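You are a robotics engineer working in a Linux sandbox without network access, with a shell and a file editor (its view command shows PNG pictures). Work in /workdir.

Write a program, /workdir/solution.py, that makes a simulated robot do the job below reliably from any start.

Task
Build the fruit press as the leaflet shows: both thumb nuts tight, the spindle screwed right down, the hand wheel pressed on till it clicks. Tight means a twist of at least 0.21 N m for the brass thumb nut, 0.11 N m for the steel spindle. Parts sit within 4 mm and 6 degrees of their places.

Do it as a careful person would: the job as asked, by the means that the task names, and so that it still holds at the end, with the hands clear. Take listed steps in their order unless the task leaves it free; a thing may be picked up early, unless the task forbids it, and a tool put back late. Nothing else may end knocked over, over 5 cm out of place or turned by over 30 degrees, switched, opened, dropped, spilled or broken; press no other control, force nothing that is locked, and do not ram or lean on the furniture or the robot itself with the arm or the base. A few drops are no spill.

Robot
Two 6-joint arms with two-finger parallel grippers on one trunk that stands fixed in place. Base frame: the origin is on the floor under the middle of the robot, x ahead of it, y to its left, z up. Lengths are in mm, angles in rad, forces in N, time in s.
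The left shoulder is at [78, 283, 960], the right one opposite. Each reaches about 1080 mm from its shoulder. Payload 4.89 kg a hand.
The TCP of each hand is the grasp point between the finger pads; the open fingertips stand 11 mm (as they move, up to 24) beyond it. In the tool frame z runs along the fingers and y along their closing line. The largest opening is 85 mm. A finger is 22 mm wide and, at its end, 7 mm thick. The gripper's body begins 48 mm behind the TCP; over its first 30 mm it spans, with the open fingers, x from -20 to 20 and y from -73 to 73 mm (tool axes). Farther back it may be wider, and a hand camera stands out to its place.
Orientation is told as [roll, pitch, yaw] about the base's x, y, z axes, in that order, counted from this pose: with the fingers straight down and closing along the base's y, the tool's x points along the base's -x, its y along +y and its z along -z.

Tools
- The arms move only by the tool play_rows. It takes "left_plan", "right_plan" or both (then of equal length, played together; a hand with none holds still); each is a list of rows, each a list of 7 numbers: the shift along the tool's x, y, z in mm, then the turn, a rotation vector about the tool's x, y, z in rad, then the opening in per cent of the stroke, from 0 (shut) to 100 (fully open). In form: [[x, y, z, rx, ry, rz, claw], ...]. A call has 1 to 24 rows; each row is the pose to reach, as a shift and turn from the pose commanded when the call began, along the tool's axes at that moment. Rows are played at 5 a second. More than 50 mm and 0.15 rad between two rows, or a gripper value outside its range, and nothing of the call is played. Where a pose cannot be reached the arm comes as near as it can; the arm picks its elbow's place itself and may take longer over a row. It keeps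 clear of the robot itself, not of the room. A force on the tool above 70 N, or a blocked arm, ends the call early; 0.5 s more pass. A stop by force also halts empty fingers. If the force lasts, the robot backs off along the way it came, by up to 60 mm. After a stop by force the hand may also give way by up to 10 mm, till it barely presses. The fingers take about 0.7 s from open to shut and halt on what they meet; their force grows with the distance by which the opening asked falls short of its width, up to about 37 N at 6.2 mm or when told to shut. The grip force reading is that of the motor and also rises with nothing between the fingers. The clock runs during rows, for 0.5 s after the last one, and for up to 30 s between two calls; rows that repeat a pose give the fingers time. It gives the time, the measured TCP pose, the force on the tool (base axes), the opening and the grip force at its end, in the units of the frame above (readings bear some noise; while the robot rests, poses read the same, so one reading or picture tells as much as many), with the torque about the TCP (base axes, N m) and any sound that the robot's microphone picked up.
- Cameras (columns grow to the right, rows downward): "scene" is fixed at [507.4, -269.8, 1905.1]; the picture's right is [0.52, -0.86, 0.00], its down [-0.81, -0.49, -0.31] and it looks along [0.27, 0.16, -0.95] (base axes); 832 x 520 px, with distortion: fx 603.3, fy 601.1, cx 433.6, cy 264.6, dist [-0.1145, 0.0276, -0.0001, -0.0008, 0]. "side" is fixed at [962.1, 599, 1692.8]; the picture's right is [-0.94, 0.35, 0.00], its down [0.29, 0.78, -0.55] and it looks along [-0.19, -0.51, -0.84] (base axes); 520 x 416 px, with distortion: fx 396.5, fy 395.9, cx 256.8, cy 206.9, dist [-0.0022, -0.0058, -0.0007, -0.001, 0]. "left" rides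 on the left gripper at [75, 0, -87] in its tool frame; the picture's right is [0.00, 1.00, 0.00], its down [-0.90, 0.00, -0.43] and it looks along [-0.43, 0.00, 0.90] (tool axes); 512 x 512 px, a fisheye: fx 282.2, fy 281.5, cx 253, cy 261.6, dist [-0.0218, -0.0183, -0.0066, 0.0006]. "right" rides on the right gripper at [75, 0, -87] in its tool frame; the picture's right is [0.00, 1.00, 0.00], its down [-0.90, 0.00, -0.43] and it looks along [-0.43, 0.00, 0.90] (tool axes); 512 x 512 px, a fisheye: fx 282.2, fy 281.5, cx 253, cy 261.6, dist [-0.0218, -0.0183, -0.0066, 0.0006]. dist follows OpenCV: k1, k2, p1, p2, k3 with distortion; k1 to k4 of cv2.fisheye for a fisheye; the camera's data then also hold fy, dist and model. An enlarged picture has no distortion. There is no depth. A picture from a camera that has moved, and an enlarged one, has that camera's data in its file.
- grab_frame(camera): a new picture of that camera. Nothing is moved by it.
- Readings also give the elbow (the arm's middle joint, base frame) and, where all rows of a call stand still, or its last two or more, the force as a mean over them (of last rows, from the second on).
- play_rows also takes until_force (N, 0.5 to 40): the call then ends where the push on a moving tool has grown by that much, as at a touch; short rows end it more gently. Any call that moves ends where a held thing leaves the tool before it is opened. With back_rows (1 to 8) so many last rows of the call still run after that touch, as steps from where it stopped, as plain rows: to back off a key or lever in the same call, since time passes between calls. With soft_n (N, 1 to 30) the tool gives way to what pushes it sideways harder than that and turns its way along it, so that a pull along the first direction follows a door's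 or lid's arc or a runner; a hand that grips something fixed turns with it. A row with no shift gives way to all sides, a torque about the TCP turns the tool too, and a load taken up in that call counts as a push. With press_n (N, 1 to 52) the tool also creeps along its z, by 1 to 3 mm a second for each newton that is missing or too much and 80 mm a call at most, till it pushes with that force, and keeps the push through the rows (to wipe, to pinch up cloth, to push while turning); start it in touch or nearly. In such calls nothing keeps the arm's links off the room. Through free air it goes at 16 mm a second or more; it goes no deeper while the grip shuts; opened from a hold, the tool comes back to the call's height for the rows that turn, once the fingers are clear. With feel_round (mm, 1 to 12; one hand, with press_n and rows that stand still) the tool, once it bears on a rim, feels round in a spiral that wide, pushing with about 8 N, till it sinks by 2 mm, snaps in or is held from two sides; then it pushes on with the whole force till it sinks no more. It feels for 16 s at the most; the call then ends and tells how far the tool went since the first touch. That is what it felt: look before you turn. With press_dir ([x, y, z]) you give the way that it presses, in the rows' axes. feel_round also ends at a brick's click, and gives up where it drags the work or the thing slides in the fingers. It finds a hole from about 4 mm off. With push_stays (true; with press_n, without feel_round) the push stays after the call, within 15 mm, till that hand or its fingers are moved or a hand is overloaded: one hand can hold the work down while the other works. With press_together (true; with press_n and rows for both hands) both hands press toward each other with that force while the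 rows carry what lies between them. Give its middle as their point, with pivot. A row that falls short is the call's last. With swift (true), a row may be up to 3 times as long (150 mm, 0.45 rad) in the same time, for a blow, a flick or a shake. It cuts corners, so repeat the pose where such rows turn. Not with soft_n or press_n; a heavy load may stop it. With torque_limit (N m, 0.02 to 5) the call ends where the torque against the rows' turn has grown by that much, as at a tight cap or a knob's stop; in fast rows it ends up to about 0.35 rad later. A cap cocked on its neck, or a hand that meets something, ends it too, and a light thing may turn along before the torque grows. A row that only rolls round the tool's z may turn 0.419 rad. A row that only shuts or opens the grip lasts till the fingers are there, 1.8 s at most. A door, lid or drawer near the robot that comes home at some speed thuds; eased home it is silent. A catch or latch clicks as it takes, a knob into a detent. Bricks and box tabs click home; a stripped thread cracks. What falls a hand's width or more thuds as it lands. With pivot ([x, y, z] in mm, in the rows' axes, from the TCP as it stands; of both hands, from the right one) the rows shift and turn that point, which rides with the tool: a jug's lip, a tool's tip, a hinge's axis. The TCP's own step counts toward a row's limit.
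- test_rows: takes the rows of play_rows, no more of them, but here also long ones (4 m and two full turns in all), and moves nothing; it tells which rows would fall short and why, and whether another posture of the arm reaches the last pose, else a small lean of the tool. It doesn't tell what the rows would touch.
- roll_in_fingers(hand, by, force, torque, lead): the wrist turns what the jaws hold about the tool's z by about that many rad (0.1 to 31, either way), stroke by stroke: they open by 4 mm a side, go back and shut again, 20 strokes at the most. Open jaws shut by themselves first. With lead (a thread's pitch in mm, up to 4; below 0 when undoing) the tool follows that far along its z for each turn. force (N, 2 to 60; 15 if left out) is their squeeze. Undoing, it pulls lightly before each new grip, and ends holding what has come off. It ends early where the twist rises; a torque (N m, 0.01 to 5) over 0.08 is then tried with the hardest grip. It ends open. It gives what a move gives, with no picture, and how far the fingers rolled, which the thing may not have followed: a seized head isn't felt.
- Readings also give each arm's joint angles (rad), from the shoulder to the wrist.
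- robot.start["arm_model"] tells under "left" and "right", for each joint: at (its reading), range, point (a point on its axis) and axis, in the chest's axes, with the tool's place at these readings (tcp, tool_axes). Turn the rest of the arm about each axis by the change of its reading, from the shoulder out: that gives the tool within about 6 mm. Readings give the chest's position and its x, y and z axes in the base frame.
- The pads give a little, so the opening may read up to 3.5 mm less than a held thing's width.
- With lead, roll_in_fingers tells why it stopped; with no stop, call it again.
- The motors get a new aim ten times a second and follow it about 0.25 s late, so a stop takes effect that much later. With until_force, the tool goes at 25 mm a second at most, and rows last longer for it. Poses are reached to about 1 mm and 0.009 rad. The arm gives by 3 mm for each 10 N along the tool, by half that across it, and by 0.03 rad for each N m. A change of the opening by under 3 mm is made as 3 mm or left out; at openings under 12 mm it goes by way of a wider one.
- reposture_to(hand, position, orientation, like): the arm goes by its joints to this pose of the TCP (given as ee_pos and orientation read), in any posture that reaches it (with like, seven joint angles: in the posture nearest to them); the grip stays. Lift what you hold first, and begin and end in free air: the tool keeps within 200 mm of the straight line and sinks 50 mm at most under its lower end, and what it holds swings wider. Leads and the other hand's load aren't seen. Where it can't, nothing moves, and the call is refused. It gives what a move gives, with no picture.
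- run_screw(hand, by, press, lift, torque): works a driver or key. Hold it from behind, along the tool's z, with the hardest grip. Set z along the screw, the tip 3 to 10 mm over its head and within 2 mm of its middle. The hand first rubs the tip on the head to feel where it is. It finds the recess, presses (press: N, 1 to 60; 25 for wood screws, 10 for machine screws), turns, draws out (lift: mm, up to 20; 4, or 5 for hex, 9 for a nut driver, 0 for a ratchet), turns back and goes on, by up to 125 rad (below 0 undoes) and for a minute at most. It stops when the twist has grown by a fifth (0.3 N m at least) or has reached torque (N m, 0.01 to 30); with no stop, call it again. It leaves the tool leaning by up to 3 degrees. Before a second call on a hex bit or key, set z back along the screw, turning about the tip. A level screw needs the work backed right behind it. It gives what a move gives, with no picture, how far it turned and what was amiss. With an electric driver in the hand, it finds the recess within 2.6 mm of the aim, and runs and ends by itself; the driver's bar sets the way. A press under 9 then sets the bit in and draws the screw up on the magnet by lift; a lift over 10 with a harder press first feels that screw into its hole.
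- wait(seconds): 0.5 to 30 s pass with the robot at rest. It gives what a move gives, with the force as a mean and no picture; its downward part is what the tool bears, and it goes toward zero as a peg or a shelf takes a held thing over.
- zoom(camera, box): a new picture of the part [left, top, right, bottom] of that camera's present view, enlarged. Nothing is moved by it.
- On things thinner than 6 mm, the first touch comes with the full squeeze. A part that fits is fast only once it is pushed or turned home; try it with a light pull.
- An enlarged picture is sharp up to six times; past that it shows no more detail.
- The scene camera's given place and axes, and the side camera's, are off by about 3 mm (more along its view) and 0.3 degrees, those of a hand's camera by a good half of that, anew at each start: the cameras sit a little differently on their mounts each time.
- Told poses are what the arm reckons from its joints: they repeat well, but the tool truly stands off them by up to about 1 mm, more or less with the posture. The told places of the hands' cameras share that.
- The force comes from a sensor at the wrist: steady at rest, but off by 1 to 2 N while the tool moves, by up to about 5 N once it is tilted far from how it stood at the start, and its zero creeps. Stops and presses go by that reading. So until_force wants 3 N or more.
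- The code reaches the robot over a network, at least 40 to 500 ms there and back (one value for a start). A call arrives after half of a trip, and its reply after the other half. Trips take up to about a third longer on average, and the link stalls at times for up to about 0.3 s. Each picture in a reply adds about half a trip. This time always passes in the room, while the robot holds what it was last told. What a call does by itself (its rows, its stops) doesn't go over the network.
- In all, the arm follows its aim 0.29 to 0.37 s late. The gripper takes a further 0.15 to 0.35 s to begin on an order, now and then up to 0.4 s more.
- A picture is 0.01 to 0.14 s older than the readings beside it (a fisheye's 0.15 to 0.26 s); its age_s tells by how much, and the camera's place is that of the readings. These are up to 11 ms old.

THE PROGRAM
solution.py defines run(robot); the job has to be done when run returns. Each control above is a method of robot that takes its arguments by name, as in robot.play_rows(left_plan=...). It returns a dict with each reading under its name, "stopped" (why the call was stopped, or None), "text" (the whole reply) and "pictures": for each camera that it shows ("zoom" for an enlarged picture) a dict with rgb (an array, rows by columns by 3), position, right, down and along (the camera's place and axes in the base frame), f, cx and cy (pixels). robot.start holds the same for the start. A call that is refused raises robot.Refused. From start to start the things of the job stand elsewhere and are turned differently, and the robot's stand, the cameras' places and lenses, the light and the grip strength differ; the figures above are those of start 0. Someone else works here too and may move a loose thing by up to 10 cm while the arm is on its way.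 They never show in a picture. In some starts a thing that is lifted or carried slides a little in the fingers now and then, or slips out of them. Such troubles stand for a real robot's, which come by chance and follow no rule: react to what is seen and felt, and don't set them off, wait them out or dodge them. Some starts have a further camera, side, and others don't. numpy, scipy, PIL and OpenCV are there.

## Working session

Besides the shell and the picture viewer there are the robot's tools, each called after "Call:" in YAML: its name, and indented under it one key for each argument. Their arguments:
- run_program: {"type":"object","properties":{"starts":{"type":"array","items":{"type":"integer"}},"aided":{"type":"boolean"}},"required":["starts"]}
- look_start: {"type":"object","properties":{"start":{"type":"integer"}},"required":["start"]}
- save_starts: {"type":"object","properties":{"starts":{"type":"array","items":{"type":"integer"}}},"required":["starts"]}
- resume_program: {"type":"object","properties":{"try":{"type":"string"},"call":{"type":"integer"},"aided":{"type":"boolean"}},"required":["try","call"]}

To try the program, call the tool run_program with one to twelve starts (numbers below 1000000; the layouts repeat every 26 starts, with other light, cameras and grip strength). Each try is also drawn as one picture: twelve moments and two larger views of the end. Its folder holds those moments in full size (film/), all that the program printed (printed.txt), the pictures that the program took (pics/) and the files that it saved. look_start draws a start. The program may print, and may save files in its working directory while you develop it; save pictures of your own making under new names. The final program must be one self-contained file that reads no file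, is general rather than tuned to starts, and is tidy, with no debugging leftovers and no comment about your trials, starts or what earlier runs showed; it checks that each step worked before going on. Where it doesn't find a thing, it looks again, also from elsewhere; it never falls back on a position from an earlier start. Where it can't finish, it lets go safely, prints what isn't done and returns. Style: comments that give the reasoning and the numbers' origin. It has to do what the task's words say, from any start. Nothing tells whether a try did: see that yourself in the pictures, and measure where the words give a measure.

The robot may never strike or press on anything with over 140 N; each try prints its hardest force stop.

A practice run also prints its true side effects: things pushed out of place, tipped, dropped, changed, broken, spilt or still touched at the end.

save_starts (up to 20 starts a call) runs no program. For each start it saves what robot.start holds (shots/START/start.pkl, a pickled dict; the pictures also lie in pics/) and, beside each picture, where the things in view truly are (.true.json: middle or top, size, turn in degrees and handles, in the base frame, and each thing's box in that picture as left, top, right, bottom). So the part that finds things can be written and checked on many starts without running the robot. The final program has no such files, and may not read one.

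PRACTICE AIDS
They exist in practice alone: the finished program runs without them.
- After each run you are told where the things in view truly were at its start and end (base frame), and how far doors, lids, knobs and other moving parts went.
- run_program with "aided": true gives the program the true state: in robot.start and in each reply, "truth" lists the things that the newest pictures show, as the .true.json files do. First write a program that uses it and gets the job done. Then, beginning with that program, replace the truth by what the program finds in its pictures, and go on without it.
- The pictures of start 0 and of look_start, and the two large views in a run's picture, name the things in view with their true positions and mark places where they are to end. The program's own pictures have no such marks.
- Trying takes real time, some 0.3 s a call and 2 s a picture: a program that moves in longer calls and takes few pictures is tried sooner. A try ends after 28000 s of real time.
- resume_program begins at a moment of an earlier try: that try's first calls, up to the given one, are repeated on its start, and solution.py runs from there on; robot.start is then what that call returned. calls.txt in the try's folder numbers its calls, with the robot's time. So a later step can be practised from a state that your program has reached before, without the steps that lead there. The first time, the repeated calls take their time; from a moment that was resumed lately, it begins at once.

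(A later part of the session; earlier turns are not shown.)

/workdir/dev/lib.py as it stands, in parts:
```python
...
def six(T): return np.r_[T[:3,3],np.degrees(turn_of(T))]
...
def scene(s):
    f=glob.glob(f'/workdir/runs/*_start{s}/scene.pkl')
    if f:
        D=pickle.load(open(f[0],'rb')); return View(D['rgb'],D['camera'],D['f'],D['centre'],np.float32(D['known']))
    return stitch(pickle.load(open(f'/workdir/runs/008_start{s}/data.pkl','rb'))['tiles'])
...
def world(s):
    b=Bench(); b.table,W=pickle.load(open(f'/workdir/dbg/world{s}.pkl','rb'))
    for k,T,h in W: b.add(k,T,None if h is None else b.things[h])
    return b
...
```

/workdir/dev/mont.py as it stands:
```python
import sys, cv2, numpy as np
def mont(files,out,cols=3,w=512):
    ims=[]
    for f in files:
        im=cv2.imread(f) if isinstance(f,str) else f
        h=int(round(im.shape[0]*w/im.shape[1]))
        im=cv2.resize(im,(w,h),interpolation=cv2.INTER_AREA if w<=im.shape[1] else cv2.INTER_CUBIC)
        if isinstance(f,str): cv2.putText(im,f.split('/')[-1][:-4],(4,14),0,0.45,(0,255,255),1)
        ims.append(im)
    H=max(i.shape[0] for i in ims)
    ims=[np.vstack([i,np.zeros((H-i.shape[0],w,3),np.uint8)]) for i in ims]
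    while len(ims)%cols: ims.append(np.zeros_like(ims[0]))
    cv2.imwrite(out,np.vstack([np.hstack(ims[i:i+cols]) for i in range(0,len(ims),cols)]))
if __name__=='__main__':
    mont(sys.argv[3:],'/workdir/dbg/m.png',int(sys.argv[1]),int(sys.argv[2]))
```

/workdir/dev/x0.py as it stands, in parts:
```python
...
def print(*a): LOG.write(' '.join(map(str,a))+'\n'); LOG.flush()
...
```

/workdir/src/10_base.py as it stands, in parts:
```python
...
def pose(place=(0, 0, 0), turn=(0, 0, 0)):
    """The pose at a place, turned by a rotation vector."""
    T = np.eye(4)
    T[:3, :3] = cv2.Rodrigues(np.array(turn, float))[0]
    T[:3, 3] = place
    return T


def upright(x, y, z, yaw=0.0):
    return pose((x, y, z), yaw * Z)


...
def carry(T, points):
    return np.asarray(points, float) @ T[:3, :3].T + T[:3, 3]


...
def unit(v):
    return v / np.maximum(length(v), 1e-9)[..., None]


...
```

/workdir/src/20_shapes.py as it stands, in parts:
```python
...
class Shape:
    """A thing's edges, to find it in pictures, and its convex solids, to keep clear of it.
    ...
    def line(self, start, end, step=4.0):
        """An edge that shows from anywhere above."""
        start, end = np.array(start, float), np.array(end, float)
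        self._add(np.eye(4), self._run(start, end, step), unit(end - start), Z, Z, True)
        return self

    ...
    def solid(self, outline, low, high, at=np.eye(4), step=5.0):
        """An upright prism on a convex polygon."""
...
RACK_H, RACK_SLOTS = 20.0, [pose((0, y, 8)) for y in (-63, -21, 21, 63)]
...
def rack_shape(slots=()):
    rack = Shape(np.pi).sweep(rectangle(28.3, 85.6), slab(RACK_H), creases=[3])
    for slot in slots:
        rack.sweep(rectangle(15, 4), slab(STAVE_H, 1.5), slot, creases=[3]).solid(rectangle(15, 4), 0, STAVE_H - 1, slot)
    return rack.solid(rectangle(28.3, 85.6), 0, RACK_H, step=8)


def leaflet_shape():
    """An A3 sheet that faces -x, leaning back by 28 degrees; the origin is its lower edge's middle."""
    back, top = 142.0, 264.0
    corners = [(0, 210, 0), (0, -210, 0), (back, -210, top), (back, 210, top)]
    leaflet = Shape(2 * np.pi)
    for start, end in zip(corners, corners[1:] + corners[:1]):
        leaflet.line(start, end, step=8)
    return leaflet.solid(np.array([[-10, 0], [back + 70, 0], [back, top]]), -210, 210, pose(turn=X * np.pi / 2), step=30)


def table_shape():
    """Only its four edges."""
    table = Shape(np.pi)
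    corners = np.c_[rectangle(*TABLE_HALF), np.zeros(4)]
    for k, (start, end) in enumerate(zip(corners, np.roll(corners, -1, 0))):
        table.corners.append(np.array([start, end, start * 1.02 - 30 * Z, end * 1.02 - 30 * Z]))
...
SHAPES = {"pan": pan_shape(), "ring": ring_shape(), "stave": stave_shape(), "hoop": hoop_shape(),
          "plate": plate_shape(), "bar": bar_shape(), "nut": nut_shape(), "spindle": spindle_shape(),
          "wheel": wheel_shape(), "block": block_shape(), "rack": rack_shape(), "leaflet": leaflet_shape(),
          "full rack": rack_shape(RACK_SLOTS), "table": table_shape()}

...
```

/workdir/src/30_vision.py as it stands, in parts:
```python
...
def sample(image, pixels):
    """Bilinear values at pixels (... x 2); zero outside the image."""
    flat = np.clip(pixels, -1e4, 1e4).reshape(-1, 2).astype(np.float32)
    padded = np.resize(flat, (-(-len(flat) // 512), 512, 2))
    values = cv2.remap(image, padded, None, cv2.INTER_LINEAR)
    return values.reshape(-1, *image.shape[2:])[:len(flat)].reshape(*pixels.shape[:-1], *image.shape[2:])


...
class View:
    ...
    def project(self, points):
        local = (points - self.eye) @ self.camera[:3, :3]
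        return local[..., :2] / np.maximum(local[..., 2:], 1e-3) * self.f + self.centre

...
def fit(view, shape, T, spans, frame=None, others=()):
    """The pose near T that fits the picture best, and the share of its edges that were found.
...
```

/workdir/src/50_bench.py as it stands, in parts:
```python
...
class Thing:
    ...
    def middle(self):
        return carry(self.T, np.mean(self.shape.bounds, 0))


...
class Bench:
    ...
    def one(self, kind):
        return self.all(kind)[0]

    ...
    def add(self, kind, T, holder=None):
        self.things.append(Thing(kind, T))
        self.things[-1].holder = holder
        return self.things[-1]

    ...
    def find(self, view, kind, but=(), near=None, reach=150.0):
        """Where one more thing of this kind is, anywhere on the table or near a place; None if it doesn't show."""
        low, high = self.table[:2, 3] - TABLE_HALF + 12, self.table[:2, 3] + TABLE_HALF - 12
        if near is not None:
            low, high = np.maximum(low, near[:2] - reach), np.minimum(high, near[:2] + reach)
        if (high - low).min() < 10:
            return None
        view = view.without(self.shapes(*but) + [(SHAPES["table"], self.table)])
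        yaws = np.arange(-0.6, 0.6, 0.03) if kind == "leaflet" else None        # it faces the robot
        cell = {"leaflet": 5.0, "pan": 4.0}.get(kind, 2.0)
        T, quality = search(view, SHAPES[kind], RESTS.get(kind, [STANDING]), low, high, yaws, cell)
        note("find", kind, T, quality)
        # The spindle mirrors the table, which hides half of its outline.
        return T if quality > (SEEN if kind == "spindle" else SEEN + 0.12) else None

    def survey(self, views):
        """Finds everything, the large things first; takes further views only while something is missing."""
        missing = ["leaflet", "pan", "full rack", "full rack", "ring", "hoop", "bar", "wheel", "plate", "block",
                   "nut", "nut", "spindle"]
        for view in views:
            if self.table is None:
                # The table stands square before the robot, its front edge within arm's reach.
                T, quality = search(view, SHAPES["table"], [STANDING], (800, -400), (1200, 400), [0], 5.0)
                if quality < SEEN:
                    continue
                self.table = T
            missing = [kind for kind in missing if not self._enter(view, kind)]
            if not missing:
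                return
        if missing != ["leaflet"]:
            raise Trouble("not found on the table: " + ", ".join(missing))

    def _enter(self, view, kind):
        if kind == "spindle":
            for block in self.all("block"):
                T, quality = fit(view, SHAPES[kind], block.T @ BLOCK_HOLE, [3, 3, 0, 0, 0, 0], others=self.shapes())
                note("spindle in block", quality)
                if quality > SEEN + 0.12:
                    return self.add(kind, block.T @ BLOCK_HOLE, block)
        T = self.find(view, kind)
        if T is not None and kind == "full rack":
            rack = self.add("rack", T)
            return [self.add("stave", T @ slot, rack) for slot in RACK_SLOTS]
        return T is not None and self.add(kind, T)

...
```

View /workdir/dbg/m.png

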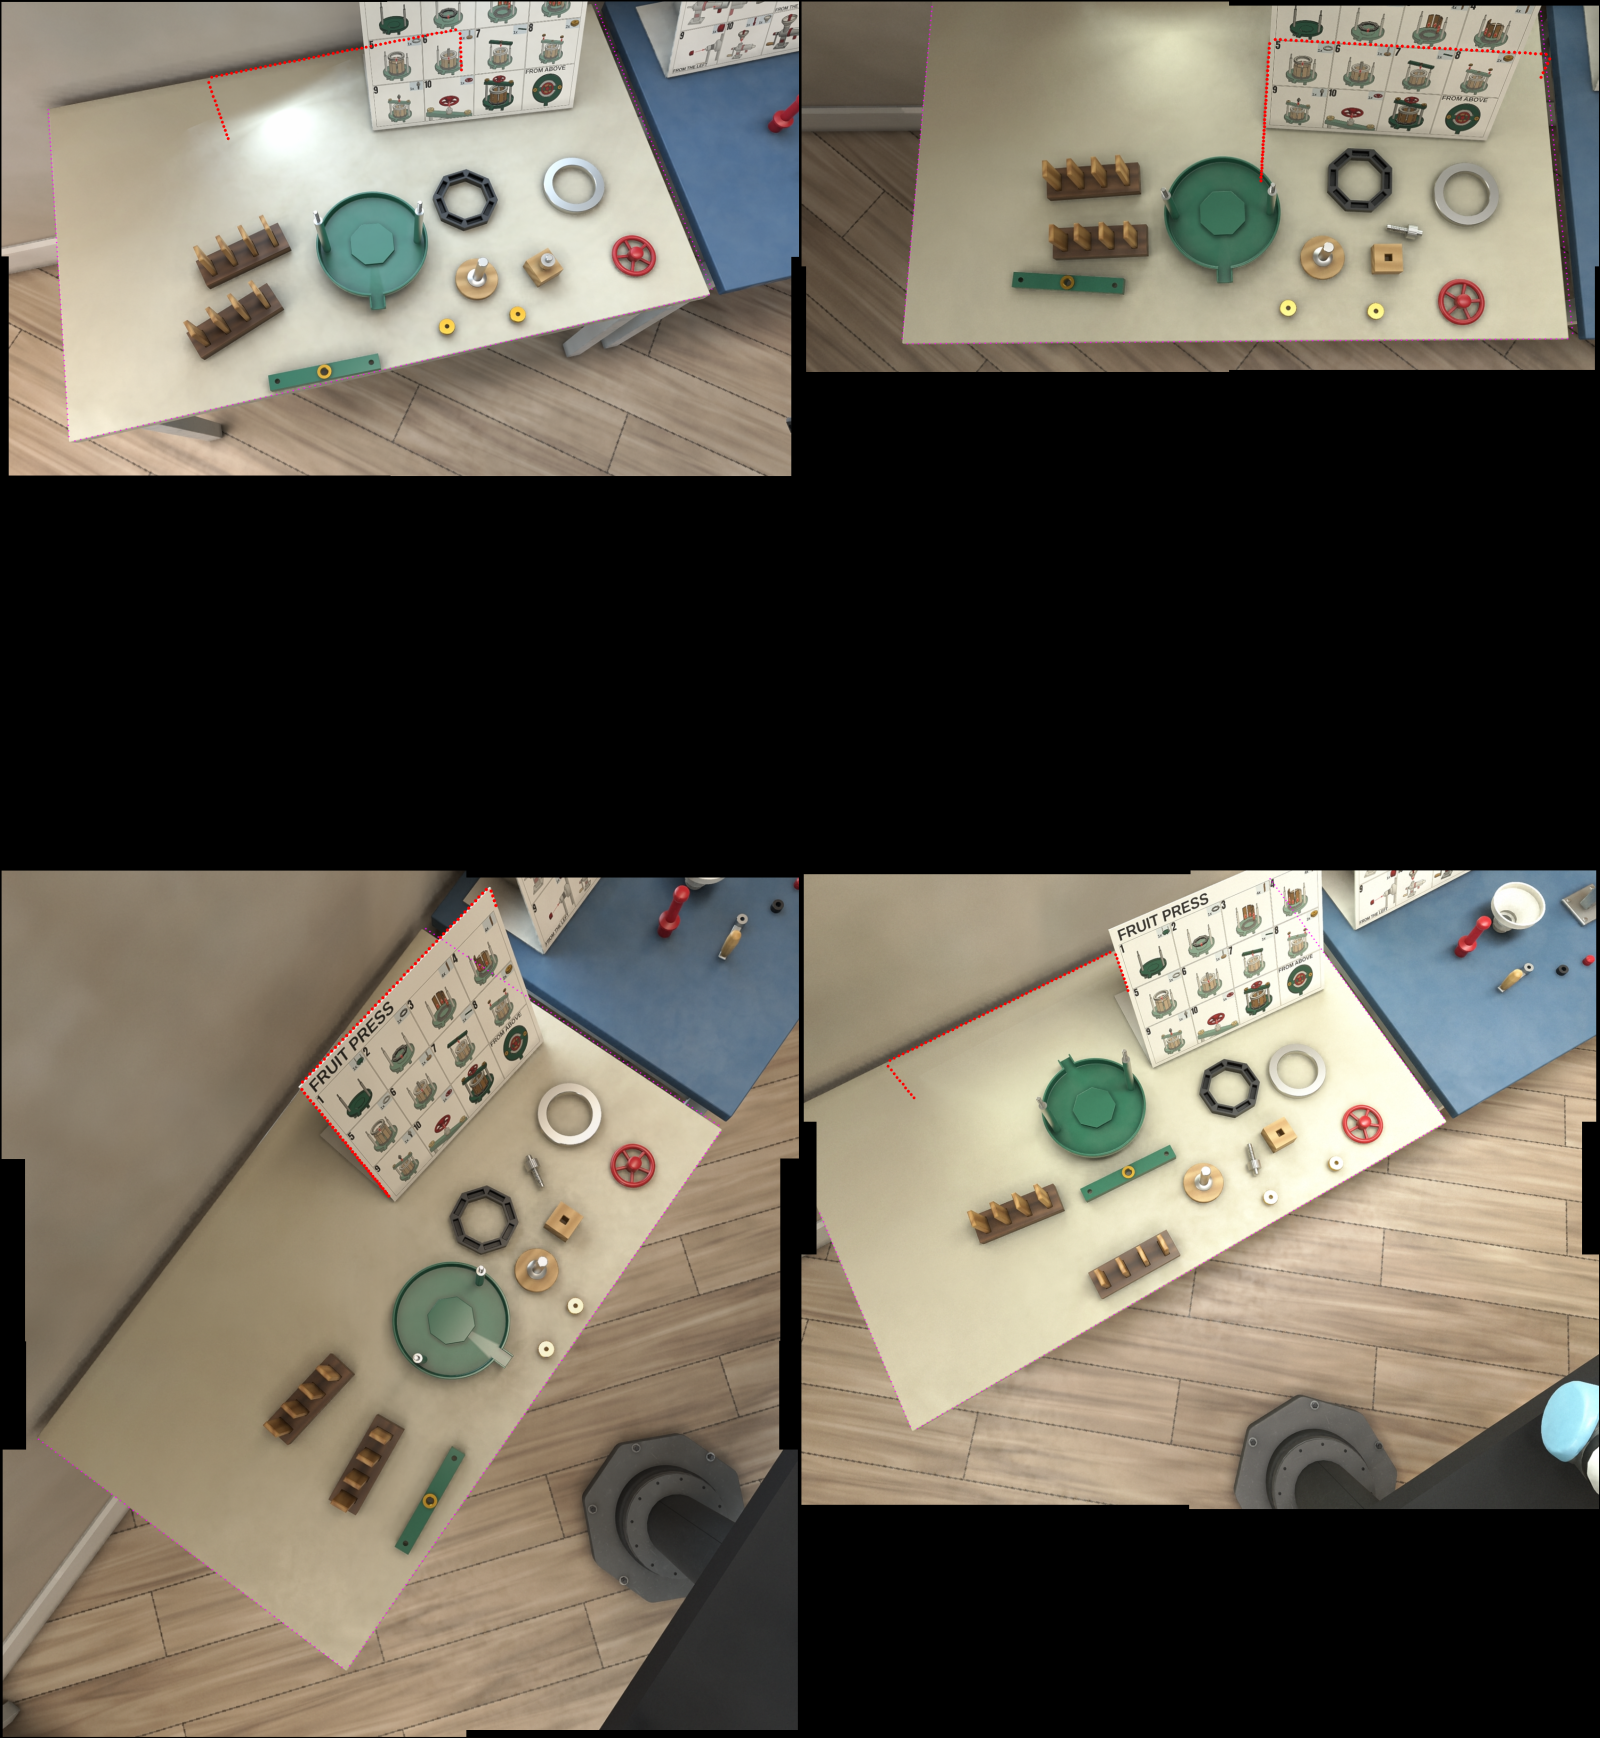

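```bash
cd /workdir && cat > dev/t11.py <<'E'
exec(open('/workdir/dev/lib.py').read())
for s in (9,3,0):
    v=scene(s); b=world(s) if s!=9 else None
    T=upright(988.97,-404.15,740,np.radians(-6.4)) if s==9 else b.one('leaflet').T
    T,q=fit(v,SHAPES['leaflet'],T,[8,8,0,0,0,.02])
    u=unit(np.array([142.,0,264])); a,h=np.meshgrid(np.arange(-220,220,.5),np.arange(-10,310,.5))
    im=sample(v.image,v.project(carry(T,a[...,None]*Y+h[...,None]*u))).mean(2)
    from scipy.signal import find_peaks
    col=np.median(im[40:500],0); row=np.median(im[:,40:-40],1)
    print(s,q,a[0][find_peaks(-col,prominence=6,width=(0,8))[0]],h[:,0][find_peaks(-row,prominence=6,width=(0,8))[0]])
E
python3 dev/t11.py
```

```text
9 0.91373219626039 [-204.5 -172.  -157.   -71.5  -29.5   -2.5   29.5   70.    99.5  130.   148.5  172.   200.5] [ -6.  85. 176. 266.]
3 0.9093871856439613 [-175.  -135.   -73.   -35.   -31.    -3.    28.5   69.    98.5  130.5  158.   172.   200.5] [ -6.5 169.5 262.5]
0 0.931931065524666 [-203.  -169.5 -154.5 -102.5  -69.5  -29.    -1.    31.    44.5   71.5  100.5  131.5  173.   201. ] [ -1.5  11.5  88.5 178.5 267. ]
```

```bash
cd /workdir && python3 - <<'E'
s=open('src/20_shapes.py').read()
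def sub(name,new):
    global s
    a=s.index(f'def {name}('); b=s.index('\n\n\n',a)
    s=s[:a]+new.strip('\n')+s[b:]
sub('leaflet_shape','''
def leaflet_shape():
    """The room taken by the leaflet's stand, with 12 mm to spare; the origin is its lower edge's middle."""
    return Shape().solid(np.array([[-14, 0], [220, 0], [138, 280]]), -222, 222, pose(turn=X * np.pi / 2), step=40)


def print_shape():
    """The leaflet's edges and the lines between its 4 x 3 panels. It faces -x and leans back by 28 degrees."""
    sheet, up = Shape(2 * np.pi), unit(np.array([142.0, 0, 264]))
    for height in (0, 88, 177, 266, 300):
        sheet.line(height * up - 205 * Y, height * up + 205 * Y, step=10)
    for y in (-209, -101, 0, 101, 209):
        sheet.line(y * Y, y * Y + 266 * up, step=8)
    return sheet
''')
s=s.replace('''"full rack": rack_shape(RACK_SLOTS), "table"''','''"full rack": rack_shape(RACK_SLOTS), "print": print_shape(), "table"''')
open('src/20_shapes.py','w').write(s)
s=open('src/50_bench.py').read()
s=s.replace('''if kind == "leaflet" else None        # it faces the robot''','''if kind == "print" else None        # the leaflet faces the robot''').replace('{"leaflet": 5.0,','{"print": 4.0,')
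s=s.replace('''["leaflet", "pan", "full rack", "full rack", "ring", "hoop", "bar", "wheel", "plate", "block",''','''["pan", "full rack", "full rack", "ring", "hoop", "bar", "print", "wheel", "plate", "block",''')
s=s.replace('missing != ["leaflet"]','missing != ["print"]')
s=s.replace('return T is not None and self.add(kind, T)','return T is not None and self.add("leaflet" if kind == "print" else kind, T)')
open('src/50_bench.py','w').write(s)
E
(python3 dev/t9.py 0 1 2 3 4 5 6 7 8 & python3 dev/t9.py 9 10 11 12 13 14 15 16 17; wait) 2>&1 | sed 's/full rack/R/g' | sed -E 's/pan.*print/print/; s/wheel.*inblock/inblock/'; python3 -c "
exec(open('/workdir/dev/lib.py').read())
for s in range(18): b=world(s); print(s,six(b.one('leaflet').T)[[0,1,5]],b.table[:2,3],end=';')"
```

```text
0 print 0.64 inblock 0.84 | off [ 0.24 -7.11] max dev 2.4 9.8s
1 print 0.56 inblock 0.80 | off [-2.03  3.24] max dev 3.2 9.9s
2 print 0.47 inblock 0.63 | off [ 0.39 -2.86] max dev 2.9 10.9s
3 print 0.38 inblock 0.12 spindle 0.52 | off [0.73 0.9 ] max dev 5.7 7.4s
4 print 0.68 inblock 0.65 | off [ 1.41 -1.16] max dev 1.9 10.5s
5 print 0.59 inblock 0.81 | off [1.78 3.93] max dev 3.1 10.2s
6 print 0.58 inblock 0.16 spindle 0.48 | off [ 6.72 -3.34] max dev 2.6 9.9s
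7 print 0.51 inblock 0.20 spindle 0.42 | off [1.1  3.58] max dev 4.4 10.6s
8 print 0.51 inblock 0.11 spindle 0.65 | off [ 0.69 -2.11] max dev 5.0 10.6s
9 print 0.50 inblock 0.15 spindle 0.55 | off [-1.47 -4.93] max dev 6.1 8.4s
10 print 0.52 inblock 0.70 | off [2.75 1.59] max dev 3.3 11.0s
11 print 0.55 inblock 0.75 | off [-0.71 -2.84] max dev 2.9 9.5s
12 print 0.36 inblock 0.77 | off [ 4.06 -4.8 ] max dev 4.7 9.7s
13 print 0.61 inblock 0.71 | off [0.53 4.99] max dev 1.4 10.8s
14 print 0.71 inblock 0.19 spindle 0.46 | off [-2.76 -2.23] max dev 3.4 11.4s
15 print 0.57 inblock 0.14 spindle 0.54 | off [4.86 0.24] max dev 4.2 10.8s
16 print 0.63 inblock 0.81 | off [4.17 9.36] max dev 1.4 10.6s
17 print 0.63 inblock 0.85 | off [0.2  4.59] max dev 1.9 9.4s
0 [1030.64 -390.87   -1.48] [930.82 -64.83];1 [1009.04 -442.04    8.6 ] [ 928.5  -160.86];2 [1047.47 -427.65   -4.97] [930.78 -64.54];Traceback (most recent call last):
  File "<string>", line 3, in <module>
    for s in range(18): b=world(s); print(s,six(b.one('leaflet').T)[[0,1,5]],b.table[:2,3],end=';')
                                                ~~~~~^^^^^^^^^^^
  File "/workdir/src/50_bench.py", line 73, in one
    return self.all(kind)[0]
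           ~~~~~~~~~~~~~~^^^
IndexError: list index out of range
```

```bash
cd /workdir; ls; ls src dev dbg runs; wc -l src/* dev/*
```

```text
dbg
dev
pics
runs
shots
solution.py
src
start0
dbg:
all0.png
all1.png
all2.png
geom.pkl
grip.pkl
m.png
m2.png
mount0.pkl
ringviews.pkl
under.pkl
world0.pkl
world1.pkl
world10.pkl
world11.pkl
world12.pkl
world13.pkl
world14.pkl
world15.pkl
world16.pkl
world17.pkl
world2.pkl
world3.pkl
world4.pkl
world5.pkl
world6.pkl
world7.pkl
world8.pkl
world9.pkl

dev:
build.py
collect.py
fit0.py
geo.py
lib.py
mont.py
surveyonly.py
t1.py
t10.py
t11.py
t2.py
t3.py
t4.py
t5.py
t6.py
t7.py
t8.py
t9.py
x0.py

runs:
002_start0
003_start0
004_start0
005_start0
006_start0
007_start0
008_start14
008_start15
008_start3
008_start5
008_start7
008_start9
009_start0
009_start1
009_start10
009_start11
009_start12
009_start13
009_start16
009_start17
009_start2
009_start4
009_start6
009_start8

src:
10_base.py
20_shapes.py
30_vision.py
40_arm.py
50_bench.py
60_plan.py
   82 src/10_base.py
  351 src/20_shapes.py
  255 src/30_vision.py
  201 src/40_arm.py
  160 src/50_bench.py
  152 src/60_plan.py
    4 dev/build.py
   43 dev/collect.py
   45 dev/fit0.py
   36 dev/geo.py
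   34 dev/lib.py
   15 dev/mont.py
    9 dev/surveyonly.py
    9 dev/t1.py
   11 dev/t10.py
   10 dev/t11.py
   25 dev/t2.py
   54 dev/t3.py
    6 dev/t4.py
   13 dev/t5.py
   44 dev/t6.py
   12 dev/t7.py
   19 dev/t8.py
   21 dev/t9.py
   57 dev/x0.py
 1668 total
```

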